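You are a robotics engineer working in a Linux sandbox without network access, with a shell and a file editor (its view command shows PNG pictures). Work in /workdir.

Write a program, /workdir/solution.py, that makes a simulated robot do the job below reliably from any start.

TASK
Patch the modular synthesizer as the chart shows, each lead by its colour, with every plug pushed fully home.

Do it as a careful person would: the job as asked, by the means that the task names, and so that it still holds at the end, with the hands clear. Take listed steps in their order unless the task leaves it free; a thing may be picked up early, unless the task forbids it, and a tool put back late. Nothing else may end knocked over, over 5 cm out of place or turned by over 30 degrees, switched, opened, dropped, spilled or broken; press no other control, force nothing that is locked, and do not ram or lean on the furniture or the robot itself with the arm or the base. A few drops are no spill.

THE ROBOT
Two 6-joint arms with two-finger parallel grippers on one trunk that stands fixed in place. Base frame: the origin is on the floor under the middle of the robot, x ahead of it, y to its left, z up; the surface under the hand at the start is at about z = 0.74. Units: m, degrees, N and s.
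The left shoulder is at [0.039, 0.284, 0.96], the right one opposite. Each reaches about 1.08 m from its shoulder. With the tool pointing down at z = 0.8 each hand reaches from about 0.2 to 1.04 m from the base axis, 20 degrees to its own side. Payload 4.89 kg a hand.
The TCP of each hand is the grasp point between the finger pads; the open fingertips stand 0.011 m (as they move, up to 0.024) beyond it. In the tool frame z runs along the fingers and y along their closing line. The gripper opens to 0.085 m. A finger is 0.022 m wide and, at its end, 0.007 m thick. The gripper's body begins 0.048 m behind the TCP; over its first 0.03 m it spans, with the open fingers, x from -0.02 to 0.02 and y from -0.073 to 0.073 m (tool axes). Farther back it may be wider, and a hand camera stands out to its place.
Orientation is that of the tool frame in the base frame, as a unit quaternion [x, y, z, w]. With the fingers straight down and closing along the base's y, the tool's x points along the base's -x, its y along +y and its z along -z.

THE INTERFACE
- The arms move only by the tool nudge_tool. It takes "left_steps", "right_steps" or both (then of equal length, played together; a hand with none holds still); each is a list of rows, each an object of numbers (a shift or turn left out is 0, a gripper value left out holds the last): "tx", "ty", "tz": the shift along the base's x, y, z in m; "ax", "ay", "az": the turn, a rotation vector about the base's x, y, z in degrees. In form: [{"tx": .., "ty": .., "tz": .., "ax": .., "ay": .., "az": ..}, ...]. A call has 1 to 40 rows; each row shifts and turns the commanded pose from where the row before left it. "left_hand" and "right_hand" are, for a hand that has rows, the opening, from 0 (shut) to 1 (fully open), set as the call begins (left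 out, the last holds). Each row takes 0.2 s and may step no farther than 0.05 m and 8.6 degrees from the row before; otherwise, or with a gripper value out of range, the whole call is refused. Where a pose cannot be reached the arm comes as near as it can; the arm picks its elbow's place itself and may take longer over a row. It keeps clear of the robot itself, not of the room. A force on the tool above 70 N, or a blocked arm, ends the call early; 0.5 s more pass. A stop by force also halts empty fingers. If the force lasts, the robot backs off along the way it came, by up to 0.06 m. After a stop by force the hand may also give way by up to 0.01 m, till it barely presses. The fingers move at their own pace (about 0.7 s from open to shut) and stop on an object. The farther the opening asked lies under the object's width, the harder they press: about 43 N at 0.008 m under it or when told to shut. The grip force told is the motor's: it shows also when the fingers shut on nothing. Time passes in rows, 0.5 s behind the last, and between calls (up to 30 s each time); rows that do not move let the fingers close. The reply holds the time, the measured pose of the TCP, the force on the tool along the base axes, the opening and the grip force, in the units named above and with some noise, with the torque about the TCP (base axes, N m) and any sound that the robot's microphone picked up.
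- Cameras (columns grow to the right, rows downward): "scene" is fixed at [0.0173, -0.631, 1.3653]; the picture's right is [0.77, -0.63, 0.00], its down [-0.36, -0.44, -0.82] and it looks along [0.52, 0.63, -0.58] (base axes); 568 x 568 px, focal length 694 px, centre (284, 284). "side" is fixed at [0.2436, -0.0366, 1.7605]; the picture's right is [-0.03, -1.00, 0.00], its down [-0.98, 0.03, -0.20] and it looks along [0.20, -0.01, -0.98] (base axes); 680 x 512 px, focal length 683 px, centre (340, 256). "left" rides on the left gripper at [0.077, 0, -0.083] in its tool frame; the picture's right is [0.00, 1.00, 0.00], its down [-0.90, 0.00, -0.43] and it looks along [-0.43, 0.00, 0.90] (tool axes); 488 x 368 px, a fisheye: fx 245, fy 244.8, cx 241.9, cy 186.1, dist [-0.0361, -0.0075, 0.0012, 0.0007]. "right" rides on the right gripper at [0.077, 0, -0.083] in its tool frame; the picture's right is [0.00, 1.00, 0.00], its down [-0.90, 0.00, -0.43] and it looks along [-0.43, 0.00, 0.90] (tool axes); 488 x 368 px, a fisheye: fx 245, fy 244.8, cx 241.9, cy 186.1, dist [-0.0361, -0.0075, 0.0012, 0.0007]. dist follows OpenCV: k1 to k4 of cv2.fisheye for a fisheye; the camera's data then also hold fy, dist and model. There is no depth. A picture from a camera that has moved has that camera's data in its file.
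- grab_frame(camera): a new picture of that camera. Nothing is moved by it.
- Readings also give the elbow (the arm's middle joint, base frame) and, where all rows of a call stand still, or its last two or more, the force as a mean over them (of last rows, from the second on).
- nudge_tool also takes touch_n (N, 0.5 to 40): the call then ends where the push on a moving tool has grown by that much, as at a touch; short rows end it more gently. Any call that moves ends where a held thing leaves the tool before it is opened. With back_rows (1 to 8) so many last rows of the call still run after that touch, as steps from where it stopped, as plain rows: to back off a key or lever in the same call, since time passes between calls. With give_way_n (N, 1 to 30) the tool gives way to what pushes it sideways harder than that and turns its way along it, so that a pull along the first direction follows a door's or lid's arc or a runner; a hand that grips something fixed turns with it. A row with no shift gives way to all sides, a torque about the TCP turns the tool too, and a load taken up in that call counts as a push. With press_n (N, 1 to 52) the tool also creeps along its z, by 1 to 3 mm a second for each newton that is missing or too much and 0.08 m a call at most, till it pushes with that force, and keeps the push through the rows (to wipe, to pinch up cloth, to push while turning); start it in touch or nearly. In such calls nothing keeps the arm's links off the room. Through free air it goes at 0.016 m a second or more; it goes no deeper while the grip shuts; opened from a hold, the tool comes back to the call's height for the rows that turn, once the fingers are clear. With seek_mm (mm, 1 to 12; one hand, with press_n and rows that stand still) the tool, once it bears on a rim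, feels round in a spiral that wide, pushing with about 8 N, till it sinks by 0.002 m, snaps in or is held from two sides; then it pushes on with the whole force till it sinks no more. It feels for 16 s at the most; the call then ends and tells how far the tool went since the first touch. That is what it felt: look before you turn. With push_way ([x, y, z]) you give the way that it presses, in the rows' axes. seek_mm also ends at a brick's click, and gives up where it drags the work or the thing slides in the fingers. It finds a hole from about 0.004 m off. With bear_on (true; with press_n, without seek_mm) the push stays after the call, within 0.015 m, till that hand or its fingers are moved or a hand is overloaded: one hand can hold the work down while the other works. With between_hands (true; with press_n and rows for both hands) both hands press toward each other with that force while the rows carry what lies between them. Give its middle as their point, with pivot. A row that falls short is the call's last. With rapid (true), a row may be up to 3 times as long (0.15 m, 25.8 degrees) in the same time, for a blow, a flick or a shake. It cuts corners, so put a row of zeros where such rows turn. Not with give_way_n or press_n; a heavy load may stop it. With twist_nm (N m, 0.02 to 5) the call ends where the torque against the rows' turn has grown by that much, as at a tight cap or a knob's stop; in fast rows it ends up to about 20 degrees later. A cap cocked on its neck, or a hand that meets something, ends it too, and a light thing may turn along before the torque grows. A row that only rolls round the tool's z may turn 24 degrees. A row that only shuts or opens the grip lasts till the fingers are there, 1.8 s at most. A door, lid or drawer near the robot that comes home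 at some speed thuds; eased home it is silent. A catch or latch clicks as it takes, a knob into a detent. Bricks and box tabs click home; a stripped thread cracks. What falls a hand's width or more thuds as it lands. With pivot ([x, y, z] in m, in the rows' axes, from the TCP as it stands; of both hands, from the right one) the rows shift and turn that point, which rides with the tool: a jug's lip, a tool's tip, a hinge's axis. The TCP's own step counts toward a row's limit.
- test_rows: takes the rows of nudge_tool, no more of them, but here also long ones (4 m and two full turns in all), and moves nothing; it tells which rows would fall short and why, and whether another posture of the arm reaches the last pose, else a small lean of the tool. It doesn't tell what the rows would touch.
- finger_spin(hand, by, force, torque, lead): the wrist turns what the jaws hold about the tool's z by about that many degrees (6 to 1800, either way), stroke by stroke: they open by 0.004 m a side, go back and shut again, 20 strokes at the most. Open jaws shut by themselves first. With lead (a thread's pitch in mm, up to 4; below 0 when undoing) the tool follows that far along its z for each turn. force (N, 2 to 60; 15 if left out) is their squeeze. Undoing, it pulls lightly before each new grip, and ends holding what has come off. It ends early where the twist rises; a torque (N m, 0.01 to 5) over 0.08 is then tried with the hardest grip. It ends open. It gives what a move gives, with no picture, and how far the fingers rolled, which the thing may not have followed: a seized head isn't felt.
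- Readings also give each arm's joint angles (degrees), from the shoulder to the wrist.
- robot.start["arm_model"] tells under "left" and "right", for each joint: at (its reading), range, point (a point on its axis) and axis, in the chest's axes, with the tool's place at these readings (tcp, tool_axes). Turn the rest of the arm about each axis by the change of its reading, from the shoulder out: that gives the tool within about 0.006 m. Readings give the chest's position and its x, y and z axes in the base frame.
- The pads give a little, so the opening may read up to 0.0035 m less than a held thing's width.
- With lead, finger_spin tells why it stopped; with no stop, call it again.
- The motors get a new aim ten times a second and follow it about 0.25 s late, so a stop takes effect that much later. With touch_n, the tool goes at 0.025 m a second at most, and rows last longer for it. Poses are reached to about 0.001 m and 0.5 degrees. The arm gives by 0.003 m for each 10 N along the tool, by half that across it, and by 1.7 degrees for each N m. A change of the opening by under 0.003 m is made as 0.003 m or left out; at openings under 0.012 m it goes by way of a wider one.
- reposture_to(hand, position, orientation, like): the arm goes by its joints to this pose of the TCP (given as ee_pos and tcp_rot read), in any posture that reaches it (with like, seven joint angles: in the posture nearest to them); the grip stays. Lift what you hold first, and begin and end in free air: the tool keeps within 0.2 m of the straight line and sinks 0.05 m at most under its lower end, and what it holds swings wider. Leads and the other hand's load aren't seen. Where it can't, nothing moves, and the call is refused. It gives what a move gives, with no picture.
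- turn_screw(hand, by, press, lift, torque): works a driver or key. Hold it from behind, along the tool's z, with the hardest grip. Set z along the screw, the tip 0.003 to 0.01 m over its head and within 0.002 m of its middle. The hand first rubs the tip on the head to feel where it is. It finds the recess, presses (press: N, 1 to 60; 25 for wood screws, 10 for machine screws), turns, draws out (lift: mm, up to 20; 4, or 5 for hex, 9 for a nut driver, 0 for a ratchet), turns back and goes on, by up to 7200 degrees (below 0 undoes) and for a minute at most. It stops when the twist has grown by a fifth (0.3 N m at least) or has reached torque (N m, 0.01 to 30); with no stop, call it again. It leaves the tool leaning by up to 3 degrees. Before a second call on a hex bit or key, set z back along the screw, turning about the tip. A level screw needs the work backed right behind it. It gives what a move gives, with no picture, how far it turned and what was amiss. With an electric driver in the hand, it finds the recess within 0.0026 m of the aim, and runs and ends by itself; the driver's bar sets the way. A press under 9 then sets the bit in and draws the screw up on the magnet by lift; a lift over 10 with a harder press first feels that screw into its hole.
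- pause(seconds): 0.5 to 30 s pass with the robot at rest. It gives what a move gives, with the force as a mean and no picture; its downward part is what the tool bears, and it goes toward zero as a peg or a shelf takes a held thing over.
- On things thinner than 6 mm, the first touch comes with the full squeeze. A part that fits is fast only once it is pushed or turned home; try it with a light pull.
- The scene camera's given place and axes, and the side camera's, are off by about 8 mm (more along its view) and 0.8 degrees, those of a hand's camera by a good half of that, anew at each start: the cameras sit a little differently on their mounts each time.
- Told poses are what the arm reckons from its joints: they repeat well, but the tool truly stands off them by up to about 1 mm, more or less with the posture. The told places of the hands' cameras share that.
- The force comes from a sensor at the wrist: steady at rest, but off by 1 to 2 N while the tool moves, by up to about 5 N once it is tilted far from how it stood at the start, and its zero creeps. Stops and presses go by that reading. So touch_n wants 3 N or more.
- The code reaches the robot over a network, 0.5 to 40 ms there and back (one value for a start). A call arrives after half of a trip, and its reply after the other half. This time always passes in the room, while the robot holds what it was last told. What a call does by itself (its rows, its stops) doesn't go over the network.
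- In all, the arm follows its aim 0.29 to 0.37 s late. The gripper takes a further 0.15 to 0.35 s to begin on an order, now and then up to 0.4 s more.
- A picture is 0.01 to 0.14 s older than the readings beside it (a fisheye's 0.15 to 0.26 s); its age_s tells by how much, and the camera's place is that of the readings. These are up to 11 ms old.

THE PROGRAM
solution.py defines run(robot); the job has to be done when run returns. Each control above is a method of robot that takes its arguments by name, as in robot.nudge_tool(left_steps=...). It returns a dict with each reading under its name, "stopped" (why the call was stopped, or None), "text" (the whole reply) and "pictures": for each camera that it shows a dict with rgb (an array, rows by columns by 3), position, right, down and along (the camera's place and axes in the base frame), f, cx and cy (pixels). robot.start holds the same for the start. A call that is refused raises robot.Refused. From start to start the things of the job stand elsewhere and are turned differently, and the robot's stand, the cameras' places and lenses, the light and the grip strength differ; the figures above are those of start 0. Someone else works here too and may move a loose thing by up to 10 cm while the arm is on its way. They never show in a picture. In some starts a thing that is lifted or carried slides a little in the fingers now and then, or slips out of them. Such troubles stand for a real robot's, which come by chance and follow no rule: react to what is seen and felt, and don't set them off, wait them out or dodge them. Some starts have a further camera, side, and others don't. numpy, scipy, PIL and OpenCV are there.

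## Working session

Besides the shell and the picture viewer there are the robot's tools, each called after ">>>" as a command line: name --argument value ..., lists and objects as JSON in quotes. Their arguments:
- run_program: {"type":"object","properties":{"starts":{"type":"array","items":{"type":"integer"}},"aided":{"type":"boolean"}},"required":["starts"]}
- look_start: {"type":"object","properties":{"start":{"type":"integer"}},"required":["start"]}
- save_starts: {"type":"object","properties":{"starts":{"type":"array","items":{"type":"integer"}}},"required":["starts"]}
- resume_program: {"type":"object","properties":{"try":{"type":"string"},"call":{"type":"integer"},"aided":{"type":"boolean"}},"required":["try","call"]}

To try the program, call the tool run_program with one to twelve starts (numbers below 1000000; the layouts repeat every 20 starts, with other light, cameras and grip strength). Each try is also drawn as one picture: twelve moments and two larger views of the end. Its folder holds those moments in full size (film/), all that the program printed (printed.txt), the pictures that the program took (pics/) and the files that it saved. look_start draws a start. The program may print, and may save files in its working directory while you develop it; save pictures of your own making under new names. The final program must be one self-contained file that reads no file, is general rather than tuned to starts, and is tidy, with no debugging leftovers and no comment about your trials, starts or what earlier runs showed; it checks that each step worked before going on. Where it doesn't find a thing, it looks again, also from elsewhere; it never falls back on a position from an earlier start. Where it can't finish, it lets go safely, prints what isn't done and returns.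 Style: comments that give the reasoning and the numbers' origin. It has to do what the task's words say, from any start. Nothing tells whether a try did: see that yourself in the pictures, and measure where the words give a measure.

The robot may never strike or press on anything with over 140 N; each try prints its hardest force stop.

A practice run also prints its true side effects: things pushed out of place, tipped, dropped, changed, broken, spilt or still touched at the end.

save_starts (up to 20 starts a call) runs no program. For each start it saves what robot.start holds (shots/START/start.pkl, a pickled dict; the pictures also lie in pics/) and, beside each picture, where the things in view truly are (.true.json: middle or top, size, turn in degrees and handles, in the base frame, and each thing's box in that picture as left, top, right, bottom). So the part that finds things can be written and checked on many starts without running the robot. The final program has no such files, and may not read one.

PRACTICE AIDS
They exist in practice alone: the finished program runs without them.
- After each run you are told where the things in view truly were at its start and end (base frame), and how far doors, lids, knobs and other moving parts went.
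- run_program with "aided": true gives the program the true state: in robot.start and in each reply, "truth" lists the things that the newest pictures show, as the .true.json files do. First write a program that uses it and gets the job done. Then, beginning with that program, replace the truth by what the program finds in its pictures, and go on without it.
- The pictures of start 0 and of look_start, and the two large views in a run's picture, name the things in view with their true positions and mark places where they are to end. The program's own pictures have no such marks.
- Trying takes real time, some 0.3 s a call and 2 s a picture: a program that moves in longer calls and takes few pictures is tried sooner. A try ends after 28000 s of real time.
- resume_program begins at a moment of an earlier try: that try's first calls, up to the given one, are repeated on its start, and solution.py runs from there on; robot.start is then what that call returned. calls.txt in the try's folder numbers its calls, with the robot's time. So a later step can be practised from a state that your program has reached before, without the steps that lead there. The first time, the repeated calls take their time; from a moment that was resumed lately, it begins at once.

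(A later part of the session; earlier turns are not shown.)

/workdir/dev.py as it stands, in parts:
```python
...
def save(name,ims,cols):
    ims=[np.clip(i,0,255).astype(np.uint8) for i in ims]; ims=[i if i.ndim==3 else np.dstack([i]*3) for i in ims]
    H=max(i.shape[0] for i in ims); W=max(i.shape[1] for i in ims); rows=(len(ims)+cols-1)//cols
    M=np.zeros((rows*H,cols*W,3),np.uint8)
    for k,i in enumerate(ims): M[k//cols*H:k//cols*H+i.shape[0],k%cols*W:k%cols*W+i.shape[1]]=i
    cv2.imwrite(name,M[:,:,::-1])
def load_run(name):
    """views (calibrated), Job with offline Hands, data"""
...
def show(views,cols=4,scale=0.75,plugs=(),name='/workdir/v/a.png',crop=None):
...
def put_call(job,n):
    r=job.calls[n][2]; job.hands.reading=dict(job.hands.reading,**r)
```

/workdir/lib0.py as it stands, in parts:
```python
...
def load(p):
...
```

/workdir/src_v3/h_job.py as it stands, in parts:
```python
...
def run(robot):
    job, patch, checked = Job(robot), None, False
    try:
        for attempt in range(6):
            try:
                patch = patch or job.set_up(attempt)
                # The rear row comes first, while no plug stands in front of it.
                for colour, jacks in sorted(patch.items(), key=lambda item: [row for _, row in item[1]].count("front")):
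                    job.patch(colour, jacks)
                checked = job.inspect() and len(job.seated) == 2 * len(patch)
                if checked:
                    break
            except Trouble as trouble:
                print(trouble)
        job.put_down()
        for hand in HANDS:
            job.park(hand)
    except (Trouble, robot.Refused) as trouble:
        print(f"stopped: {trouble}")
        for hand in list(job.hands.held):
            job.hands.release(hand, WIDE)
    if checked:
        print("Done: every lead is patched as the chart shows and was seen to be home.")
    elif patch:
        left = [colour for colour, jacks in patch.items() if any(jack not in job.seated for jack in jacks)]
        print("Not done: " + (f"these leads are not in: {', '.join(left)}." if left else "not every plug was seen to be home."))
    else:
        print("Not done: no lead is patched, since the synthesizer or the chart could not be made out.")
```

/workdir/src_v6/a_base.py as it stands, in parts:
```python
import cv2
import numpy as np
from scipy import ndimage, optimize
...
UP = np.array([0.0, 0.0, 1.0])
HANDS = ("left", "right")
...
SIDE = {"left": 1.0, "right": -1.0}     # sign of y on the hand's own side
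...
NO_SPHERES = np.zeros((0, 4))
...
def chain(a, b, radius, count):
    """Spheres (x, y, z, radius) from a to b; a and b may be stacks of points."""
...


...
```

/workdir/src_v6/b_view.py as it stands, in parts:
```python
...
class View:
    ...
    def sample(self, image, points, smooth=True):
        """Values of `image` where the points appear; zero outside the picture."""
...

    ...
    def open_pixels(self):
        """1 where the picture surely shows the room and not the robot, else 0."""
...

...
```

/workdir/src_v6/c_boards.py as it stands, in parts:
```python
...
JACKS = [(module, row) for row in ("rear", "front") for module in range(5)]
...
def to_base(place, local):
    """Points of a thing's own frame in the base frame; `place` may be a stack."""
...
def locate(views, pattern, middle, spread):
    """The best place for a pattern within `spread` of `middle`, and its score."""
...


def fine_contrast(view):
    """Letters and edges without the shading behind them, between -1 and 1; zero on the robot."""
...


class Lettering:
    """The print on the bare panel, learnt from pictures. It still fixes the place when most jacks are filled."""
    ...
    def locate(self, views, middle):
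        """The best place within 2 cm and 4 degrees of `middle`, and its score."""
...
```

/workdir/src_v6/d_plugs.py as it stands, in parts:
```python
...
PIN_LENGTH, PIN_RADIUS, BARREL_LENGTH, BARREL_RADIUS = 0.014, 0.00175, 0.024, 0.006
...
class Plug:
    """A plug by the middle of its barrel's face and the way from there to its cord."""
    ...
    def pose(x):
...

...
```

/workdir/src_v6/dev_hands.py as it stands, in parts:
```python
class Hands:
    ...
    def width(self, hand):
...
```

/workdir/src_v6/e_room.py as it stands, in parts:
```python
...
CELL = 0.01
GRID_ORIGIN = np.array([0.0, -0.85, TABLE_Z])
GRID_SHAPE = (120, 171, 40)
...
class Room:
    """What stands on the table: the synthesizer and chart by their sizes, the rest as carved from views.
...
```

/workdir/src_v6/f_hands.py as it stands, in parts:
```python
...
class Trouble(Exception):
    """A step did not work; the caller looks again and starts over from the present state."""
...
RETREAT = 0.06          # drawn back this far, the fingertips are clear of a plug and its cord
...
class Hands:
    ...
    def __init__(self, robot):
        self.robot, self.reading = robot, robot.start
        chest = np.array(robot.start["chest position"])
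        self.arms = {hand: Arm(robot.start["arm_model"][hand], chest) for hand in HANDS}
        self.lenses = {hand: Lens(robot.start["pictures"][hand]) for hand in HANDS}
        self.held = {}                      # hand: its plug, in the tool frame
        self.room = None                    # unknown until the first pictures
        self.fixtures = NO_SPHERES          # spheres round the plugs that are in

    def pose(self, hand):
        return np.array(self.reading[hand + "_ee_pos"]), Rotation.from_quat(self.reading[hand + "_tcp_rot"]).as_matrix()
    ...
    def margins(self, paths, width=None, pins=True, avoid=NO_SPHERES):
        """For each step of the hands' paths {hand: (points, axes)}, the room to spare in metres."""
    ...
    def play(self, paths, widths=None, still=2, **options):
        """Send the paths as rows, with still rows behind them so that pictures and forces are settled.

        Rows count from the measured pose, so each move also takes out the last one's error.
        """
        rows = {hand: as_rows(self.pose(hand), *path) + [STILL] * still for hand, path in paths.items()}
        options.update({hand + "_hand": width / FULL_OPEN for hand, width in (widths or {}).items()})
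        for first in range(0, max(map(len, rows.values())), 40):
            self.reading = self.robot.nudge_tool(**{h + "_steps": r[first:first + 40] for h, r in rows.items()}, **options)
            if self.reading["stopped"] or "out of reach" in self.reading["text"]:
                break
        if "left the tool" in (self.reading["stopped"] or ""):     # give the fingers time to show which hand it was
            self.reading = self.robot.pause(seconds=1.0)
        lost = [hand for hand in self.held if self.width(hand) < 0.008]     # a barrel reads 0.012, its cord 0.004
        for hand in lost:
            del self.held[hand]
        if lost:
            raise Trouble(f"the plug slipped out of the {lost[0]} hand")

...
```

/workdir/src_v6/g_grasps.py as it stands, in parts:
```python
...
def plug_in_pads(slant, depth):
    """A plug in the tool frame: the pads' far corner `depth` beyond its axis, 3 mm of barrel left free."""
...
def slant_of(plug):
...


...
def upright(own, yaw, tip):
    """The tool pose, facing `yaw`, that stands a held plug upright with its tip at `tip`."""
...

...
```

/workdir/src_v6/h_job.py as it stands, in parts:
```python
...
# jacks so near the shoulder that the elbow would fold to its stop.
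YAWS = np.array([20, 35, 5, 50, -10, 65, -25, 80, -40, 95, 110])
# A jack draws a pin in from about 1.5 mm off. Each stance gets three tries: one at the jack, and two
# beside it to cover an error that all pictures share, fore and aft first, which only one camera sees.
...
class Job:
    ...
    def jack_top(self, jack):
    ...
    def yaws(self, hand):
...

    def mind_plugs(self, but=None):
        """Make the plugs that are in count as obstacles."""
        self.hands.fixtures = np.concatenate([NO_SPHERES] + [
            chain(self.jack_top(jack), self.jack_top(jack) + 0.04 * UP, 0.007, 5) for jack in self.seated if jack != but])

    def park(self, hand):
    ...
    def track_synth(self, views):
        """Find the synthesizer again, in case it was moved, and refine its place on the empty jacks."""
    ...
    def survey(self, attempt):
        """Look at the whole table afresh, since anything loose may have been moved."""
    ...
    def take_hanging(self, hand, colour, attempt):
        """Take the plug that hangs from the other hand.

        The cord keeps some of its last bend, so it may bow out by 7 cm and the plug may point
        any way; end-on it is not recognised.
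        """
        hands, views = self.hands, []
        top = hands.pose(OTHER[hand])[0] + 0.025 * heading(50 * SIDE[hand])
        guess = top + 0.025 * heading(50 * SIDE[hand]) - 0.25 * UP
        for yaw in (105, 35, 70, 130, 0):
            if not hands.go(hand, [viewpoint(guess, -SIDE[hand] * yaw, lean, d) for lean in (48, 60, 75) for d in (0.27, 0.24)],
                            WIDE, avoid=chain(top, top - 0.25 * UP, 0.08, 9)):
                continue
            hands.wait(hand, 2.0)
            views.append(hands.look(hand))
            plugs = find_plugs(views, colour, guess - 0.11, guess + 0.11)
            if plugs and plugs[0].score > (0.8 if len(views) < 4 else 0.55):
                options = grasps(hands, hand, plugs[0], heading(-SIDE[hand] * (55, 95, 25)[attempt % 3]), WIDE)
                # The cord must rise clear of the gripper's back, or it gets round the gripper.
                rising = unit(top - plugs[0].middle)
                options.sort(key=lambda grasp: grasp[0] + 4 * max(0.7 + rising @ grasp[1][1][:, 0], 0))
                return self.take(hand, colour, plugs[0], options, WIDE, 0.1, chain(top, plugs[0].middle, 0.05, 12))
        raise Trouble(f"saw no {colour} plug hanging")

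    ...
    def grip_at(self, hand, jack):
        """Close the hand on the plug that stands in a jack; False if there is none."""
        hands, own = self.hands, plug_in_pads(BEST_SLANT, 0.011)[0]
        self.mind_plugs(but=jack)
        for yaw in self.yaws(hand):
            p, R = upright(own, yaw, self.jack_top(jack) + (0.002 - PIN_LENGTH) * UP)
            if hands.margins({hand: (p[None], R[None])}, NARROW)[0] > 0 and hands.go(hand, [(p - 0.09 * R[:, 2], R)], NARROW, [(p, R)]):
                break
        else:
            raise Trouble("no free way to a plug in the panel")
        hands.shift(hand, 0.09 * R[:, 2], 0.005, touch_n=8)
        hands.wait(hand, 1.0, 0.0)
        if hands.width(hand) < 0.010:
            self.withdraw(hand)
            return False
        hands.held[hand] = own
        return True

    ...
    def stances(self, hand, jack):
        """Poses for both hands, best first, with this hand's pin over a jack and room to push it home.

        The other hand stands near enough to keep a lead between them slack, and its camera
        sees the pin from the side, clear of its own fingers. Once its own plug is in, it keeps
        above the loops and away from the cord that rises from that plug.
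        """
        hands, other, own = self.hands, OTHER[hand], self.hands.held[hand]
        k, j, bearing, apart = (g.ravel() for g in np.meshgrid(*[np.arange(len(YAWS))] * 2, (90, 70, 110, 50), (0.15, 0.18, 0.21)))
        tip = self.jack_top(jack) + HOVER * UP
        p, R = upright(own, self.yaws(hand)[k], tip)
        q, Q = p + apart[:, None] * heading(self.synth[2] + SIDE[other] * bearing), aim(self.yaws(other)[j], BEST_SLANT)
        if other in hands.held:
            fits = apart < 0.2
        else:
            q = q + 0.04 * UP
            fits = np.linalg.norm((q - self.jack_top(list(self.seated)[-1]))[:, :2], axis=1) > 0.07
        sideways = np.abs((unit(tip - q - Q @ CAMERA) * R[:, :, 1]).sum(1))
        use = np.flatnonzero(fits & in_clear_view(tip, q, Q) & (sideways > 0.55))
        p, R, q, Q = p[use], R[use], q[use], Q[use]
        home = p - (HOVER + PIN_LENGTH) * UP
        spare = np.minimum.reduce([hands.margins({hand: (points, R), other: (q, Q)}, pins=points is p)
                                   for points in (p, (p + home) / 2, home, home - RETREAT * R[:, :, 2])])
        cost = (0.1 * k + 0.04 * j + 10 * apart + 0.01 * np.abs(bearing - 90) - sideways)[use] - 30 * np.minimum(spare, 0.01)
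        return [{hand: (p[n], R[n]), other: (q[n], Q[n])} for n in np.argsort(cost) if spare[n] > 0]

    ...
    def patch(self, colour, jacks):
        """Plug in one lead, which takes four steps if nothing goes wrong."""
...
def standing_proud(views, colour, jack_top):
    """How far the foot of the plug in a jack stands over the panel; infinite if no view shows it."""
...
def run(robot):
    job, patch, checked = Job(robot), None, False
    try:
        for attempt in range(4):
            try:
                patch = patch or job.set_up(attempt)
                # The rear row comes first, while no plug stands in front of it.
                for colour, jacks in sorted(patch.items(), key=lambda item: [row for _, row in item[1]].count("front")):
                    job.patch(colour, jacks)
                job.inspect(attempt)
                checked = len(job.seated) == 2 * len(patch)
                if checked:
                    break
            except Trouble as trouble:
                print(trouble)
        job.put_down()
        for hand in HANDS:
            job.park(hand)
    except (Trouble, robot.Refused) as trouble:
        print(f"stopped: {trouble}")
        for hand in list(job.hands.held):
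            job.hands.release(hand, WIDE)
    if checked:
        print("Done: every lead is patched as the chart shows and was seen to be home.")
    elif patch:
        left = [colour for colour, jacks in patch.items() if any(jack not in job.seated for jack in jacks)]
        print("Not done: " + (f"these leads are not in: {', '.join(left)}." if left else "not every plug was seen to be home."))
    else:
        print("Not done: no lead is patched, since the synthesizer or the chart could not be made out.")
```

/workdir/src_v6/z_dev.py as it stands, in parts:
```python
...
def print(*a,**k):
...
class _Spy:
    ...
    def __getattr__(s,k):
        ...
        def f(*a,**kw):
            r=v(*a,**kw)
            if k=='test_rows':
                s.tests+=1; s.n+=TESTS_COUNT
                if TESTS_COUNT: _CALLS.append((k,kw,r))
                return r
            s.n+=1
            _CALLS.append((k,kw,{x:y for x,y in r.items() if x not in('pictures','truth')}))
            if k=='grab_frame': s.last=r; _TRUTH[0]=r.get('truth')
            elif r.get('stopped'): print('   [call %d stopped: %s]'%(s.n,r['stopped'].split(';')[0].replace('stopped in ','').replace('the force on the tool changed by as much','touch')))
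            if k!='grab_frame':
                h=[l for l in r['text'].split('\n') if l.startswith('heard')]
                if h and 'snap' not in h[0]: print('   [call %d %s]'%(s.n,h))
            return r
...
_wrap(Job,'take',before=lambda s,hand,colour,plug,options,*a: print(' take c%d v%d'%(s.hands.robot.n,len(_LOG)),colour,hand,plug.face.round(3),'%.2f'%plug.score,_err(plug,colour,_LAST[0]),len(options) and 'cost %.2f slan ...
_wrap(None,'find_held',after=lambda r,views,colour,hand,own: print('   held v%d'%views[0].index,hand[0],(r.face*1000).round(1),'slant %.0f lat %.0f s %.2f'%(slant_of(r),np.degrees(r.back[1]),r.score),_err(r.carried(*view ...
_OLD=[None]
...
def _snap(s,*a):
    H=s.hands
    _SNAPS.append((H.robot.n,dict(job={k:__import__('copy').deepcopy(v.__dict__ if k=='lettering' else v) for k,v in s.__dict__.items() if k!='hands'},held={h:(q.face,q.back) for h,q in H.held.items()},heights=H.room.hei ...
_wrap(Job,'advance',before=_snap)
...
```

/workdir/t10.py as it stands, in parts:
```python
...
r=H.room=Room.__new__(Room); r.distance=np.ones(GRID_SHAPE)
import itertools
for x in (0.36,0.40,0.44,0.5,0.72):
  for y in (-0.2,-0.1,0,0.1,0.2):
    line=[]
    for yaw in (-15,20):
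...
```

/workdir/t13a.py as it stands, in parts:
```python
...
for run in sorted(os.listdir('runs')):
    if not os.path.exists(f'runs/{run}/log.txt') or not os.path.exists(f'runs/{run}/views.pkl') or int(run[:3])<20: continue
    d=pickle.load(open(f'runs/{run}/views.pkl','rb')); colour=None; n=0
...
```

```bash
cd /workdir && sed -i 's/_err(r.carried(\*views\[0\].grippers\[hand\]\[:2\]),colour,views\[-1\])/_err(r.carried(*views[-1].grippers[hand][:2]),colour,views[-1])/' src/z_dev.py && grep -B16 -A1 "no room" runs/037_start31/log.txt | head -24| cut -c1-130; cat > t12.py <<'EOF'
exec(open('dev.py').read())
V,job=load_run('037_start31')
d=pickle.load(open('runs/037_start31/views.pkl','rb'))
print([n for n,s in d['snaps']])
n,s=[x for x in d['snaps'] if x[0]>630][0]
job.__dict__.update({k:v for k,v in s['job'].items() if k!='lettering'}); H=job.hands
H.held={h:Plug(*x) for h,x in s['held'].items()}
r=H.room=Room.__new__(Room); r.synth=job.synth; r.heights=s['heights'].astype(float)
r.distance=(ndimage.distance_transform_edt(np.arange(GRID_SHAPE[2])*CELL>r.heights[...,None])-0.5)*CELL
job.mind_plugs()
k=n
while job.calls[k][0]=='test_rows': k-=1
put_call(job,k); print(n,k,job.seated,H.pose('left')[0],H.pose('right')[0],H.width('right'),slant_of(H.held['left']),H.held['left'].face)
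S=job.stances('left',(3,'front')); print(len(S))
for c in range(n-3,n+14): print(c,job.calls[c][0],job.calls[c][2]['text'][:200] if job.calls[c][0]=='test_rows' else '')
EOF
python3 t12.py
```

```text
     13.5 mm True
   held v88 r [15.7  0.2 28.7] slant 50 lat 0 s 0.88 err [-0.6  0.4 34.1] tilt 1/0
  insert c488 right (2, 'front') yaw 22
     13.8 mm True
 take c537 v100 orange left [0.406 0.143 0.746] 0.98 err [ 1.  -0.4  0. ] tilt 90/90 cost 0.42 slant 115 skew 0
     up c563 [0.41 0.13 1.16] [-0.6 -0.2 -0.5]
 take c575 v103 orange right [ 0.46  -0.044  0.912] 0.98 err [-0.3  0.5  1. ] tilt 3/4 cost -1.26 slant 45 skew 0
 take c599 v106 orange left [0.454 0.018 0.943] 0.98 err [-0.4  0.4  1.5] tilt 10/10 cost -1.06 slant 53 skew 0
   held v107 r [12.4  0.9 31. ] slant 48 lat -1 s 1.05 err [-0.6  1.  35.2] tilt 4/2
   held v107 l [11.1  0.4 26.4] slant 53 lat -1 s 1.13 err [-0.8  0.7  0.2] tilt 8/8
  insert c613 right (4, 'front') yaw 22
     0.7 mm False
   held v111 r [12.1  0.  31.3] slant 48 lat 1 s 1.06 err [ 0.1 -0.5 34.6] tilt 1/1
   held v111 l [11.  -0.  26.6] slant 52 lat 0 s 1.16 err [-0.8  0.4  0.2] tilt 7/7
  insert c628 right (4, 'front') yaw 22
     13.7 mm True
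orange lead: no room for both hands over the panel
orange lead: no room for both hands over the panel
orange lead: no room for both hands over the panel
orange lead: no room for both hands over the panel
   [call 680 ['heard: pop']]
[58, 115, 133, 140, 164, 191, 219, 276, 294, 322, 350, 407, 429, 454, 481, 509, 563, 581, 606, 621, 649, 649, 649, 649, 655, 680, 715, 743, 771, 828, 846, 873]
649 649 {(1, 'rear'): 'red', (3, 'rear'): 'red', (4, 'rear'): 'blue', (2, 'rear'): 'blue', (0, 'rear'): 'green', (2, 'front'): 'green', (4, 'front'): 'orange'} [0.5239 0.1483 0.9448] [ 0.4242 -0.0423  0.9185] 0.0 52.140563307303765 [ 0.011  -0.      0.0266]
0
646 nudge_tool 
647 test_rows every row is in reach
648 nudge_tool 
649 nudge_tool 
650 test_rows every row is in reach
651 nudge_tool 
652 test_rows every row is in reach
653 nudge_tool 
654 nudge_tool 
655 nudge_tool 
656 test_rows every row is in reach
657 nudge_tool 
658 test_rows every row is in reach
659 nudge_tool 
660 grab_frame 
661 grab_frame 
662 test_rows every row is in reach
```

```bash
cd /workdir && cut -c1-140 runs/037_start38/log.txt | grep -v "proud\|     up" | sed -n 8,75p
```

```text
  insert c168 right (3, 'rear') yaw 12
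     12.2 mm True
   MOVED v41 [ 2.1 -0.5  0.1]
 take c219 v48 blue right [ 0.36  -0.127  0.746] 0.99 err [-0.1  0.5  0. ] tilt 90/90 cost -0.43 slant 45 skew 0
 take c257 v51 blue left [ 0.407 -0.008  0.947] 0.87 err [ 0.1 -2.  -1.4] tilt 8/4 cost -1.26 slant 45 skew 0
   held v52 r [ 6.4 -0.2 35. ] slant 47 lat -0 s 1.07 err [-1.1  0.2 35. ] tilt 2/2
   held v52 l [11.8  0.2 26.4] slant 50 lat 0 s 0.99 err [-0.4  0.7 -0.5] tilt 5/5
  insert c270 right (4, 'rear') yaw 12
     13.9 mm True
   LOST v56 [0. 0. 0.]
   held v56 l [12.1  0.3 24.7] slant 51 lat -1 s 0.90 err [-2.3  0.3 35.9] tilt 1/1
  insert c297 left (2, 'rear') yaw -28
     12.3 mm True
 take c348 v69 green right [ 0.331 -0.231  0.746] 0.99 err [-0.1  0.7  0. ] tilt 90/90 cost 0.25 slant 90 skew 0
 take c390 v73 green left [0.407 0.027 0.918] 0.80 err [ 0.3 -3.  -0.6] tilt 13/5 cost -0.95 slant 45 skew 0
 take c414 v76 green right [ 0.385 -0.007  0.952] 0.87 err [-0.1  1.4  0. ] tilt 19/19 cost -0.95 slant 45 skew 0
   held v77 l [12.5  0.5 26.5] slant 51 lat 0 s 1.00 err [-0.2  0.  34.4] tilt 6/9
  insert c427 left (0, 'rear') yaw 2
     12.7 mm True
   MOVED v81 [ 2.6 -0.6  0.4]
   held v81 r [11.1  0.6 29.5] slant 49 lat 0 s 0.88 err [-0.   1.6 35.1] tilt 4/5
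  insert c453 right (2, 'front') yaw 27
     -0.1 mm False
   MOVED v85 [-2.4  0.8 -0.2]
   held v85 r [12.  -0.2 27.6] slant 52 lat -1 s 0.75 err [-1.3 -0.4 36.2] tilt 3/1
  insert c467 right (2, 'front') yaw 12
     13.3 mm True
 take c518 v98 orange left [0.274 0.016 0.746] 0.99 err [ 0.8 -0.8  0. ] tilt 90/90 cost -0.53 slant 53 skew 10
 take c556 v101 orange right [ 0.382 -0.038  0.939] 0.98 err [-0.6  0.9 -0.5] tilt 15/15 cost -0.95 slant 45 skew 0
   held v102 l [12.  -0.4 33. ] slant 58 lat 2 s 1.19 err [-0.8 -0.2 34.2] tilt 5/4
   held v102 r [10.2 -0.  30.7] slant 44 lat -1 s 1.10 err [-0.1 -0.3 -0.4] tilt 1/1
  insert c569 left (3, 'front') yaw -28
     8.4 mm False
   held v106 l [12.6 -0.2 32.4] slant 59 lat 1 s 1.22 err [-0.5  0.5 34.8] tilt 2/2
   held v106 r [10.8  0.  30.2] slant 45 lat -0 s 1.09 err [-1.   0.4 -0.4] tilt 1/0
 take c620 v112 orange left [0.354 0.016 0.98 ] 0.98 err [ 0.6 -0.1  0.4] tilt 39/39 cost -1.10 slant 45 skew 0
   held v113 l [13.   0.4 31.8] slant 45 lat -1 s 0.97 err [-0.3  0.  33.7] tilt 1/0
  insert c633 left (3, 'front') yaw -28
     16.0 mm True
   held v117 r [10.4 -0.  30.4] slant 45 lat -1 s 1.03 err [-0.4 -0.2 34.5] tilt 1/0
  insert c661 right (4, 'front') yaw 12
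     13.6 mm True
 take c724 v132 yellow left [0.282 0.271 0.746] 0.99 err [1.4 0.1 0. ] tilt 90/90 cost -0.73 slant 45 skew 10
   CAUGHT c736 [0.31 0.27 0.88] [ 2.8 -1.  -1.9]
   ASIDE [0.02 0.18 0.09] [ 0.02  1.63 -0.78]
 take c768 v135 yellow right [ 0.373 -0.033  0.934] 0.98 err [-0.5  0.5 -0.1] tilt 7/6 cost -1.00 slant 45 skew 0
   MOVED v136 [-2.1  0.4 -0. ]
   held v136 l [11.1  0.3 30.7] slant 51 lat -2 s 1.12 err [-2.   3.2 35.5] tilt 6/14
  insert c781 left (0, 'front') yaw -73
     17.3 mm False
   held v140 l [ 3.   0.1 24.6] slant 54 lat -1 s 1.59 err [-0.4  0.8 34.2] tilt 4/3
 take c823 v146 yellow left [0.345 0.014 0.964] 0.98 err [-1.   1.6  3. ] tilt 36/38 cost -0.79 slant 45 skew 0
   held v147 r [10.9  0.4 30.2] slant 45 lat -1 s 1.09 err [-1.3 -0.1 -0.3] tilt 1/1
   held v147 l [ 8.8 -0.5 27.2] slant 43 lat 0 s 1.15 err [-0.2  1.4 35.5] tilt 2/2
 take c855 v153 yellow left [0.346 0.011 0.962] 0.98 err [-0.1  0.9  2.2] tilt 37/38 cost -0.79 slant 45 skew 0
   held v154 r [11.3  0.4 29.9] slant 46 lat -1 s 1.07 err [-0.6  0.2 -0.4] tilt 1/0
   held v154 l [12.3 -0.3 31. ] slant 43 lat -1 s 1.18 err [-0.7  0.7 34.3] tilt 2/2
  insert c869 left (0, 'front') yaw -73
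     13.4 mm True
   held v158 r [10.7  0.7 30. ] slant 44 lat -1 s 0.93 err [-0.8  1.1 34.6] tilt 2/1
  insert c895 right (1, 'front') yaw 11
     13.5 mm True
   MOVED v164 [ 2.2 -0.5  0.2]
Done: every lead is patched as the chart shows and was seen to be home.
plug z 0.802 0.803
seated 10 pecks 13 takes 14
calls 959 cpu 194
```

```bash
cd /workdir && cat >> t12.py <<'EOF'
own=H.held['left']
H.reading['right_ee_pos']=[0.4,-0.5,1.1]
for yaw in job.yaws('left'):
    p,R=upright(own,yaw,job.jack_top((3,'front'))-PIN_LENGTH*UP); print('%.0f'%yaw,end=' '); why(H,'left',(p,R),None)
EOF
python3 t12.py | tail -11
```

```text
653 nudge_tool 
654 nudge_tool 
655 nudge_tool 
656 test_rows every row is in reach
657 nudge_tool 
658 test_rows every row is in reach
659 nudge_tool 
660 grab_frame 
661 grab_frame 
662 test_rows every row is in reach
-18 Traceback (most recent call last):
  File "/workdir/t12.py", line 19, in <module>
    p,R=upright(own,yaw,job.jack_top((3,'front'))-PIN_LENGTH*UP); print('%.0f'%yaw,end=' '); why(H,'left',(p,R),None)
                                                                                             ~~~^^^^^^^^^^^^^^^^^^^^^
  File "<string>", line 56, in why
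  File "src", line 84, in gripper_spheres
  File "src", line 65, in finger_reach
TypeError: unsupported operand type(s) for /: 'NoneType' and 'int'
```

```bash
cd /workdir && sed -i "s/why(H,'left',(p,R),None)/why(H,'left',(p,R),0.012)/" t12.py && python3 t12.py | tail -11
```

```text
-18 joints [ 27.  42. 132. 225.  98.   6.] gripper -0.0055 #11 [0.4062 0.1033 0.8119 0.023 ] links 0.0808 #18 tips 0.0016 all [-0.014]
-33 joints [ 19.  42. 134. 227.  79.  -8.] gripper -0.0023 #13 [0.5236 0.114  0.8397 0.013 ] links 0.0813 #18 tips 0.0016 all [-0.014]
-3 joints [ 34.  42. 127. 217. 114.  21.] gripper -0.0177 #11 [0.3997 0.0668 0.8119 0.023 ] links 0.0864 #18 tips 0.0016 all [-0.0217]
-48 joints [ 12.  40. 135. 221.  62. -24.] gripper -0.0118 #13 [0.5381 0.1168 0.8397 0.013 ] links 0.0885 #18 tips 0.0016 all [-0.0158]
12 joints [ 39.  42. 122. 202. 128.  38.] gripper -0.0208 #11 [0.4028 0.0299 0.8119 0.023 ] links 0.0688 #15 tips 0.0016 all [-0.0248]
-63 joints [  6.  38. 133. 207.  49. -43.] gripper -0.0061 #18 [0.5295 0.1084 0.8429 0.016 ] links 0.0852 #14 tips 0.0016 all [-0.014]
27 joints [ 42.  41. 115. 180. 138.  59.] gripper -0.0217 #11 [ 0.4154 -0.0049  0.8119  0.023 ] links 0.0537 #13 tips 0.0016 all [-0.0257]
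-78 joints [  3.  35. 129. 183.  41. -65.] gripper -0.0095 #18 [0.5424 0.1099 0.8429 0.016 ] links 0.0797 #14 tips 0.0016 all [-0.014]
42 joints [ 44.  40. 108. 153. 142.  83.] gripper -0.0065 #21 [0.533  0.0044 0.8397 0.013 ] links 0.0673 #13 tips 0.0016 all [-0.014]
-93 joints [  2.  32. 122. 154.  38. -90.] gripper -0.0078 #26 [0.5322 0.109  0.8429 0.016 ] links 0.0832 #21 tips 0.0016 all [-0.014]
-108 joints [   3.   33.  112.  127.   40. -113.] gripper -0.0085 #26 [0.5451 0.1097 0.8429 0.016 ] links 0.0433 #21 tips 0.0016 all [-0.014]
```

```bash
cd /workdir && cat > t12.py <<'EOF'
exec(open('dev.py').read())
ims=[]
for run in ('037_start31','037_start38','037_start19'):
    d=pickle.load(open(f'runs/{run}/views.pkl','rb')); last=None; n=0
    for c,s in d['snaps']:
        h=s['heights'].astype(float)
        if last is not None and (h==last).all(): continue
        last=h; n+=1
        if n not in (2,3,4,5): continue
        im=cv2.applyColorMap(np.clip(h/0.16*255,0,255).astype(np.uint8),cv2.COLORMAP_JET)[:,:,::-1].copy(); im[h<0]=255
        im=cv2.resize(im[15:95,15:-15],None,fx=3,fy=3,interpolation=cv2.INTER_NEAREST)
        C=to_base(s['job']['synth'],np.array([[a*.067,b*.15,0] for a,b in((1,1),(1,-1),(-1,-1),(-1,1))]))
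        cv2.polylines(im,[np.int32((((C-GRID_ORIGIN)/CELL)[:,:2]-15+.5)*3)[:,::-1]],True,(0,0,0))
        im=im[::-1,::-1].copy(); cv2.putText(im,f'{run[4:]} c{c}',(4,14),0,.45,(0,0,0)); ims.append(im)
save('v/a.png',ims,4)
EOF
python3 t12.py
```

```text
(no output)
```

View /workdir/v/a.png

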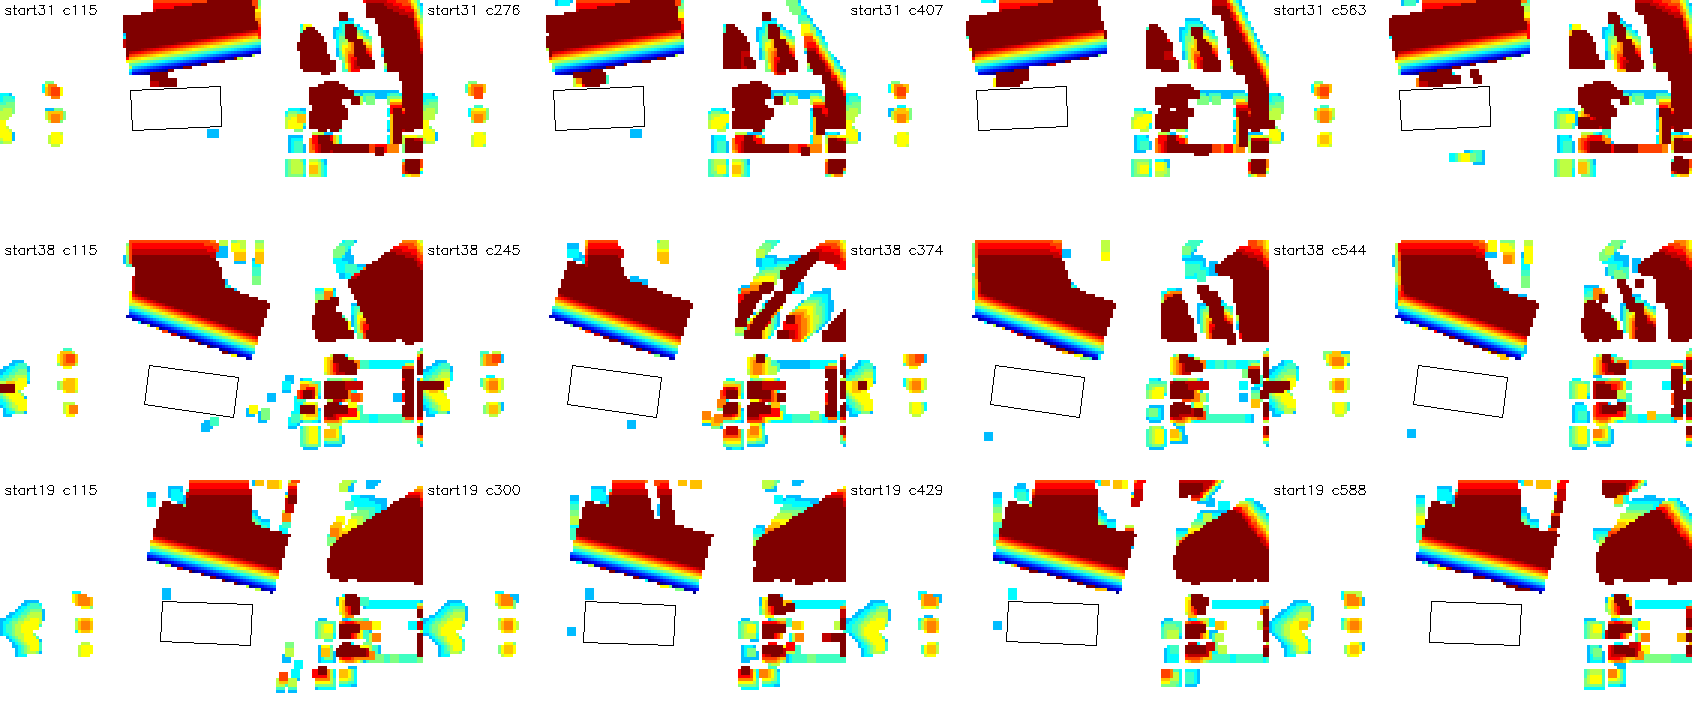

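```bash
cd /workdir && cat > t15.py <<'EOF'
exec(open('dev.py').read())
class Rb: start=pickle.load(open('/workdir/shots/3/start.pkl','rb'))
job=Job(Rb); H=job.hands
r=H.room=Room.__new__(Room); r.distance=np.ones(GRID_SHAPE)
job.synth=r.synth=np.array([0.52,0,3])
for h in HANDS: H.reading[h+'_width']=0.012
H.reading['left_ee_pos']=[0.4,0.5,1.1];H.reading['right_ee_pos']=[0.4,-0.5,1.1]
for jack in JACKS[:5]:
  F=np.concatenate([c for j in JACKS if j!=jack for t in [job.jack_top(j)] for c in (chain(t,t+0.02*UP,0.007,3),chain(t+0.026*UP,t+0.032*UP,0.004,2))])
  H.fixtures=F
  for slant,depth in ((45,0.011),(45,0.005),(35,0.011),(30,0.008),(20,0.008)):
    own=plug_in_pads(slant,depth)[0]; line=[]
    for hand in HANDS:
        yaws=job.synth[2]-SIDE[hand]*np.arange(-40,111,5)
        p,R=upright(own,yaws,job.jack_top(jack)-PIN_LENGTH*UP)
        for w in (0.012,0.022,0.03):
            m=H.margins({hand:(p,R)},w,pins=False); line.append('%6.1f@%4d'%(m.max()*1000,np.arange(-40,111,5)[m.argmax()]))
    print(jack,slant,depth,*line)
EOF
python3 t15.py
```

```text
(0, 'rear') 45 0.011    4.0@  70    1.5@  65    1.7@   0    1.1@  80    0.3@  80    1.7@   0
(0, 'rear') 45 0.005    4.0@  60    4.0@  65    1.4@  60   -0.7@  65   -1.0@ 100    0.7@   0
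(0, 'rear') 35 0.011    4.0@  70    3.9@   0    4.7@   0    4.0@  75    3.9@   0    4.7@   0
(0, 'rear') 30 0.008    4.0@  65    4.3@   0    4.8@  -5    4.0@  65    4.3@   0    4.8@  -5
(0, 'rear') 20 0.008    4.0@ -40    4.3@ -25    4.8@ -25    4.0@ -40    4.3@ -25    4.8@ -25
(1, 'rear') 45 0.011    4.0@  85    1.5@  65    1.7@   0    1.1@  80    0.3@  80    1.7@   0
(1, 'rear') 45 0.005    1.5@  90    0.9@  85    0.7@   0   -0.7@  65   -1.0@ 100    0.7@   0
(1, 'rear') 35 0.011    4.0@  70    3.9@   0    4.7@   0    4.0@  75    3.9@   0    4.7@   0
(1, 'rear') 30 0.008    4.0@  65    4.3@   0    4.8@  -5    4.0@  65    4.3@   0    4.8@  -5
(1, 'rear') 20 0.008    4.0@ -40    4.3@ -25    4.8@ -25    4.0@ -40    4.3@ -25    4.8@ -25
(2, 'rear') 45 0.011    1.1@  80    0.3@  80    1.7@   0    1.1@  80    0.3@  80    1.7@   0
(2, 'rear') 45 0.005    1.5@  90    0.9@  85    0.7@   0    1.5@  90    0.9@  85    0.7@   0
(2, 'rear') 35 0.011    4.0@  70    3.9@   0    4.7@   0    4.0@  75    3.9@   0    4.7@   0
(2, 'rear') 30 0.008    4.0@  65    4.3@   0    4.8@  -5    4.0@  65    4.3@   0    4.8@  -5
(2, 'rear') 20 0.008    4.0@ -40    4.3@ -25    4.8@ -25    4.0@ -40    4.3@ -25    4.8@ -25
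(3, 'rear') 45 0.011    1.1@  80    0.3@  80    1.7@   0    4.0@  85    1.5@  65    1.7@   0
(3, 'rear') 45 0.005   -0.7@  65   -1.0@ 100    0.7@   0    1.5@  90    0.9@  85    0.7@   0
(3, 'rear') 35 0.011    4.0@  70    3.9@   0    4.7@   0    4.0@  75    3.9@   0    4.7@   0
(3, 'rear') 30 0.008    4.0@  65    4.3@   0    4.8@  -5    4.0@  65    4.3@   0    4.8@  -5
(3, 'rear') 20 0.008    4.0@ -40    4.3@ -25    4.8@ -25    4.0@ -40    4.3@ -25    4.8@ -25
(4, 'rear') 45 0.011    1.1@  80    0.3@  80    1.7@   0    4.0@  70    1.5@  65    1.7@   0
(4, 'rear') 45 0.005   -0.7@  65   -1.0@ 100    0.7@   0    4.0@  60    4.0@  65    1.4@  60
(4, 'rear') 35 0.011    4.0@  70    3.9@   0    4.7@   0    4.0@  75    3.9@   0    4.7@   0
(4, 'rear') 30 0.008    4.0@  65    4.3@   0    4.8@  -5    4.0@  65    4.3@   0    4.8@  -5
(4, 'rear') 20 0.008    4.0@ -40    4.3@ -25    4.8@ -25    4.0@ -40    4.3@ -25    4.8@ -25
```

```bash
cd /workdir && cat > t12.py <<'EOF'
exec(open('dev.py').read())
import re,sys
run=sys.argv[1]
V,job=load_run(run)
d=pickle.load(open(f'runs/{run}/views.pkl','rb')); s=d['snaps'][0][1]['job']
L=Lettering.__new__(Lettering); L.__dict__.update(s['lettering']); synth=s['synth']
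ks=sorted({int(m) for m in re.findall(r'held v(\d+)',open(f'runs/{run}/log.txt').read())})
for k in ks:
    vs=V[k:k+4]
    pl,sc=L.locate(vs,synth)
    each=[float(v.sample(fine_contrast(v),to_base(pl,L.spots))@L.shades/len(L.shades)) for v in vs]
    op=[float(v.sample(v.open_pixels(),to_base(pl,L.spots)).mean()) for v in vs]
    wrong=max(L.locate(vs,synth+o)[1] for o in ([0.045,0,0],[0,0.056,0],[0,-0.03,0]))
    print(k,'%.2f wrong %.2f'%(sc,wrong),np.round(each,2),np.round(op,2),((pl-synth)*[1000,1000,1]).round(1))
show(V[56:60],4,0.75)
EOF
python3 t12.py 037_start38
```

```text
31 0.44 wrong 0.29 [0.47 0.4  0.49 0.39] [0.93 0.97 1.   0.97] [ 1.8 -1.3  0.2]
35 0.32 wrong 0.22 [0.07 0.58 0.07 0.58] [0.29 0.91 0.29 0.96] [-0.5 -0.5  0. ]
52 0.38 wrong 0.26 [0.39 0.4  0.39 0.36] [0.82 0.99 0.82 1.  ] [ 1.5 -1.   0.4]
56 0.25 wrong 0.23 [0.31 0.16 0.38 0.16] [0.63 0.51 0.81 0.51] [ 2.  -1.3  0.2]
77 0.33 wrong 0.26 [0.15 0.51 0.15 0.51] [0.55 0.86 0.79 0.86] [-0.2 -1.  -0.2]
81 0.40 wrong 0.27 [0.53 0.26 0.53 0.26] [1.   0.96 1.   1.  ] [ 3.2 -1.5  0.4]
85 0.41 wrong 0.27 [0.4  0.41 0.39 0.43] [1.   0.99 1.   1.  ] [ 0.7 -1.  -0.2]
102 0.37 wrong 0.22 [0.46 0.32 0.38 0.32] [0.87 1.   0.9  1.  ] [ 2.  -1.3 -0.1]
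106 0.34 wrong 0.22 [0.33 0.33 0.39 0.33] [0.71 1.   0.85 1.  ] [ 1.8 -1.3  0.1]
113 0.43 wrong 0.25 [0.52 0.36 0.47 0.36] [0.93 1.   0.93 1.  ] [ 1.5 -1.5  0. ]
117 0.40 wrong 0.25 [0.46 0.35 0.45 0.33] [0.94 1.   0.94 1.  ] [ 1.5 -1.5  0. ]
136 0.47 wrong 0.27 [0.43 0.53 0.42 0.53] [1. 1. 1. 1.] [-0.3 -0.5  0.1]
140 0.44 wrong 0.25 [0.35 0.53 0.34 0.52] [1. 1. 1. 1.] [-0.5 -0.5  0. ]
147 0.48 wrong 0.28 [0.42 0.54 0.42 0.52] [1. 1. 1. 1.] [-0.2 -0.5  0.1]
154 0.47 wrong 0.28 [0.44 0.5  0.44 0.5 ] [1. 1. 1. 1.] [ 0.  -0.8  0.1]
158 0.38 wrong 0.26 [0.34 0.43 0.33 0.4 ] [1.   0.95 1.   0.95] [-0.5 -0.3  0.1]
```

View /workdir/v/a.png

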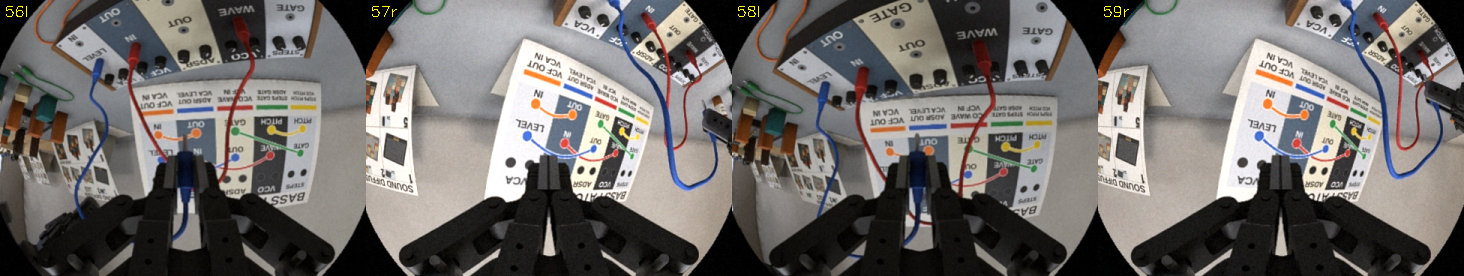

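```bash
cd /workdir && cat > t12.py <<'EOF'
exec(open('dev.py').read())
import re,sys
for run in sorted(os.path.basename(r) for r in glob.glob('runs/03[67]_*'))+['035_start12']:
    V,job=load_run(run)
    d=pickle.load(open(f'runs/{run}/views.pkl','rb')); s=d['snaps'][0][1]['job']
    job.lettering=Lettering.__new__(Lettering); job.lettering.__dict__.update(s['lettering'])
    job.seated={j:c for c,js in d['patch'].items() for j in js}; job.hands.room=Room.__new__(Room)
    vs=V[-6:]; job.track_synth(vs); print(run)
    out=[]
    for j,c in job.seated.items():
        r=[standing_proud([v],c,job.jack_top(j)) for v in vs]
        out.append('%d%s:'%(j[0],j[1][0])+','.join('%.0f'%(x*1000) for x in r if np.isfinite(x)))
    print('   ',' '.join(out))
EOF
python3 t12.py
```

```text
036_start11
    1r:1,-1,1,1 3r:1,1,1,2 3f:1,2,2,2,2 4f:0,0,1,1,1,1 0f:1,1,1,1,1 1f:2,-1,2,2,-1 0r:0,1,1,1,2 2f:1,1,2,2,2,2 2r:1,1,2,1,1,1 4r:0,1,1,1,1
036_start12
    1r:2,-1,2,1 3r:1,2,2,2 3f:2,1,2,2,2,2 4f:1,0,1,2,1,1 0f:1,1,2 1f:2,2,2,-1 0r:1,0,3,2,2 2f:2,1,1,2,2,2 2r:1,1,1,1 4r:1,0,1,2,1
036_start15
    1r:1,-1,-1,-1 3r:1,2 3f:1,1,2,2,3 4f:1,0,0,2,2,2 0f:0,0,1,1,2,2 1f:1,1,-1,1,-1,-1 0r:1,1,1,2,3 2f:1,1,1,2,2,3 2r:1,1,1,1,2,2 4r:0,0,0,2,2
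036_start18
    1r:-1,-1 3r:1,2,1 3f:1,1,2,2,2,1 4f:-1,1,1,2,1,0 0f:1,1,1,1,2,2 1f:0,-0,2,-1 0r:1,1,1,1,2 2f:2,1,2,2,2,1 2r:1,1,1,2,2 4r:1,2,1
036_start7
    1r:1,2 3r:1,2,1 3f:1,1,2 4f:1,2,1,1,1 0f:1,1,2,1,1 1f:-1,-1,2 0r:1,2,2,1,1 2f:2,1,3,2,2 2r:2,1,2,2,1,1 4r:1,-1,2,2,1
036_start9
    1r:2,-1,-1,1 3r:2,1,0,2 3f:2,1,2,1,1,2 4f:1,1,1,1,1,1 0f:1,1,1,1,1,1 1f:0,2,-1,2,-1,-1 0r:2,1,1,1,1 2f:2,1,2,1,1,2 2r:2,1,1,1,1,2 4r:2,1,1,1,1
037_start16
    1r:2,-1,-1,0 3r:2,1,0,1 3f:2,2,2,1,1 4f:1,1,1,1,0,1 0f:2,2,1,1,1,0 1f:2,-1,-1,2,1,1 0r:1,1,1,1,1 2f:2,1 2r:1,1,1 4r:1,1,1,0
037_start17
    1r:1,-1,2,2 3r:2,2,1,1 3f:2,2,3,2,1,1 4f:1,2,2,1,1,0 0f:2,2,1,1,1,0 1f:1,-1,-1,2,1,-1 0r:2,2,2,0,0 2f:2,2,2,1,1,1 2r:2,2,2,1,1,0 4r:1,2,2,1,0
037_start19
    1r:2,3,2,2 3r:1,1,1,1 3f:2,2,2,2,1,1 4f:1,1,1,1,1,0 0f:1,1,1,2,1,1 1f:2,-1,3,2,2 0r:1,2,1,2,1 2f:2,2,2,1,2,1 2r:1,2,2,1,1,1 4r:1,1,1,1,0
037_start24
    1r:3,-1,-1 3r:2,2,1,0 3f:3,2,3,2,1,0 4f:3,2,2,1,1,0 0f:2,2,0 1f:3,-1,3,-1 0r:2,3,2,1,1 2f:3,2,3,2,2,0 2r:3,3,2,2,1 4r:2,2,2,1,0
037_start31
    1r:-1,-1 3r:2,1,1,1 3f:1,2,2,1,2,1 4f:1,1,1,1,1,1 0f:1,2,1,1 1f:-1,-1,2,2 0r:2,1,1,1,1 2f:2,2,2,1,1,1 2r:2,2,1,1,1 4r:1,1,1,1,1
037_start38
    1r:2,0,-0,1,1 3r:3,-1 3f:2,3,4,0,-0,-1 4f:1,3,3,-1,-1,-1 0f:2,1,0,-0,-0 1f:1,-1,1,0 0r:2,2,0,-0,0 2f:2,4,3,1,-0,-1 2r:2,3,3,0,-0 4r:1,3,3,-0
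035_start12
    1r:-1,1,-1,-1 3r:1,2,2,3,2,2 3f:1,2,2,2,2,2 4f:1,1,2,2,2,1 0f:1,0,3 1f:2,2,-1,-1,2 0r:0,2,2 2f:1,1,1,2,2,2 2r: 4r:1,1,2
```

```bash
cd /workdir && python3 - <<'EOF'
import pickle
d=pickle.load(open('/workdir/runs/037_start17/views.pkl','rb'))
print([c[2]['text'] for c in d['calls'] if c and 'pop' in c[2]['text']])
def sub(f,a,b):
    s=open(f).read(); assert s.count(a)==1,(f,a,s.count(a)); open(f,'w').write(s.replace(a,b))
h='src/h_job.py'; f='src/f_hands.py'
sub(h,'''    def mind_plugs(self, but=None):
        """Make the plugs that are in count as obstacles."""
        self.hands.fixtures = np.concatenate([NO_SPHERES] + [
            chain(self.jack_top(jack), self.jack_top(jack) + 0.04 * UP, 0.007, 5) for jack in self.seated if jack != but])
''','''    def mind_plugs(self, but=None, shape=PLUG_SHAPES[0]):
        """Make the plugs that are in count as obstacles."""
        self.hands.fixtures = np.concatenate([NO_SPHERES] + [
            shape + np.append(self.jack_top(jack), 0) for jack in self.seated if jack != but])
''')
sub(h,'''YAWS = np.array([20, 35, 5, 50, -10, 65, -25, 80, -40, 95, 110])
''','''YAWS = np.array([20, 35, 5, 50, -10, 65, -25, 80, -40, 95, 110, 0])
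# A plug that is in, as an obstacle: with room for the start of its cord, and as a last resort without.
PLUG_SHAPES = (chain(0 * UP, 0.04 * UP, 0.007, 5),
               np.concatenate([chain(0 * UP, 0.02 * UP, 0.007, 3), chain(0.026 * UP, 0.032 * UP, 0.004, 2)]))
''')
sub(h,'''        self.mind_plugs(but=jack)
        for yaw in self.yaws(hand):
''','''        for shape, yaw in itertools.product(PLUG_SHAPES, self.yaws(hand)):
            self.mind_plugs(jack, shape)
''')
sub(h,'''        spare = np.minimum.reduce([hands.margins({hand: (points, R), other: (q, Q)}, pins=points is p)
                                   for points in (p, (p + home) / 2, home, home - RETREAT * R[:, :, 2])])
''','''        for shape in PLUG_SHAPES:
            self.mind_plugs(shape=shape)
            spare = np.minimum.reduce([hands.margins({hand: (points, R), other: (q, Q)}, pins=points is p)
                                       for points in (p, (p + home) / 2, home, home - RETREAT * R[:, :, 2])])
            if spare.max() > 0:
                break
''')
sub(h,'''        for attempt in range(4):
''','''        for attempt in range(6):
''')
sub(h,'''                    job.patch(colour, jacks)
''','''                    job.patch(colour, jacks)
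                    if job.hands.heard_pop:     # a plug may have been tugged out; more leads would bury its jack
                        break
''')
sub(h,'''        hands, views = self.hands, []
        self.survey(attempt)
''','''        hands, views = self.hands, []
        hands.heard_pop = False
        self.survey(attempt)
''')
sub(f,'''        self.fixtures = NO_SPHERES          # spheres round the plugs that are in
''','''        self.fixtures = NO_SPHERES          # spheres round the plugs that are in
        self.heard_pop = False              # the sound of a plug leaving its jack
''')
sub(f,'''            self.reading = self.robot.nudge_tool(**{h + "_steps": r[first:first + 40] for h, r in rows.items()}, **options)
''','''            try:
                self.reading = self.robot.nudge_tool(**{h + "_steps": r[first:first + 40] for h, r in rows.items()}, **options)
            except self.robot.Refused as refusal:
                raise Trouble(f"a move was refused: {refusal}") from refusal
            self.heard_pop |= "pop" in self.reading["text"]
''')
sub('src/a_base.py','import cv2\n','import itertools\n\nimport cv2\n')
EOF
cat resume.py; cat x1.py | head -20
```

```text
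["t: 763.9\nleft_ee_pos: [0.3997, 0.5194, 1.0997]\nleft_tcp_rot: [0.001, 1.0, 0.0, 0.002]\nleft_contact_force: [0.4, -2.0, 0.4]\nleft_mean force: [0.36, -1.6, 0.12]\nleft_moment: [0.3, 0.04, -0.01]\nleft_width: 0.0847\nleft_finger_force: 0.0\nleft_joint angles: [-38.6, -22.9, 0.0, 114.3, 91.6, 89.9, -38.8]\nleft_elbow: [-0.065, 0.3111, 1.352]\nright_ee_pos: [0.416, 0.0095, 0.8528]\nright_tcp_rot: [-0.121, 0.916, 0.05, 0.379]\nright_contact_force: [1.5, 0.1, 0.1]\nright_mean force: [1.5, 0.05, 0.08]\nright_moment: [0.05, 0.23, 0.12]\nright_width: 0.0118\nright_finger_force: 25.6\nright_joint angles: [45.5, 29.4, 0.0, 132.2, 202.3, 110.9, 22.5]\nright_elbow: [0.201, -0.267, 1.3299]\nright joints allow a turn about the tool's z of: [150.0, -190.0]\nchest position: [-0.0001, 0.0001, 0.96]\nchest axes: [[1.0, 0.0, 0.0], [0.0, 1.0, 0.0], [0.0, 0.0, 1.0]]\nheard: pop"]
"""resume.py RUN [CALL [extra.py]]: list snapshots, or build a dev solution.py that goes on from the snapshot at CALL"""
import sys,pickle,base64,zlib,os
d=pickle.load(open(f'/workdir/runs/{sys.argv[1]}/views.pkl','rb'))
if len(sys.argv)<3:
    print([(n,len(s['job']['seated']),''.join(h[0] for h in s['held'])) for n,s in d['snaps']]); sys.exit()
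call=int(sys.argv[2]); snap=[s for n,s in d['snaps'] if n==call][-1]
blob=base64.b64encode(zlib.compress(pickle.dumps(dict(start={k:v for k,v in d['start'].items() if k!='truth'},call=call,snap=snap,patch=d['patch'],lenses=d['lenses'])))).decode()
os.system('cd /workdir && ./build.sh dev')
open('/workdir/solution.py','a').write(f'\n_RESUME="{blob}"\n'+(open(sys.argv[3]).read() if len(sys.argv)>3 else ''))
def _syn(s,hand):
    H=s.hands
    H.must_go(OTHER[hand],[viewpoint(to_base(s.synth,[0,0,0.05]),-60*SIDE[OTHER[hand]],15,d) for d in (0.35,0.4,0.45)])
    v=H.look(OTHER[hand]); print([(t['centre'],t['yaw']+90) for t in v.truth if 'synth' in t['name']],s.synth)
_lift=Job.lift
def _lift2(s,hand,f0):
    n=s.hands.robot.n
    _lift(s,hand,f0)
    _print(' '.join('%.2f:%.1f,%.1f,%.1f'%(c[2][hand+'_ee_pos'][2],*(np.array(c[2][hand+'_mean force'])-f0)) for c in _CALLS[n+1:] if c[0]=='nudge_tool'))
    _syn(s,hand); _stop()
Job.lift=_lift2
```

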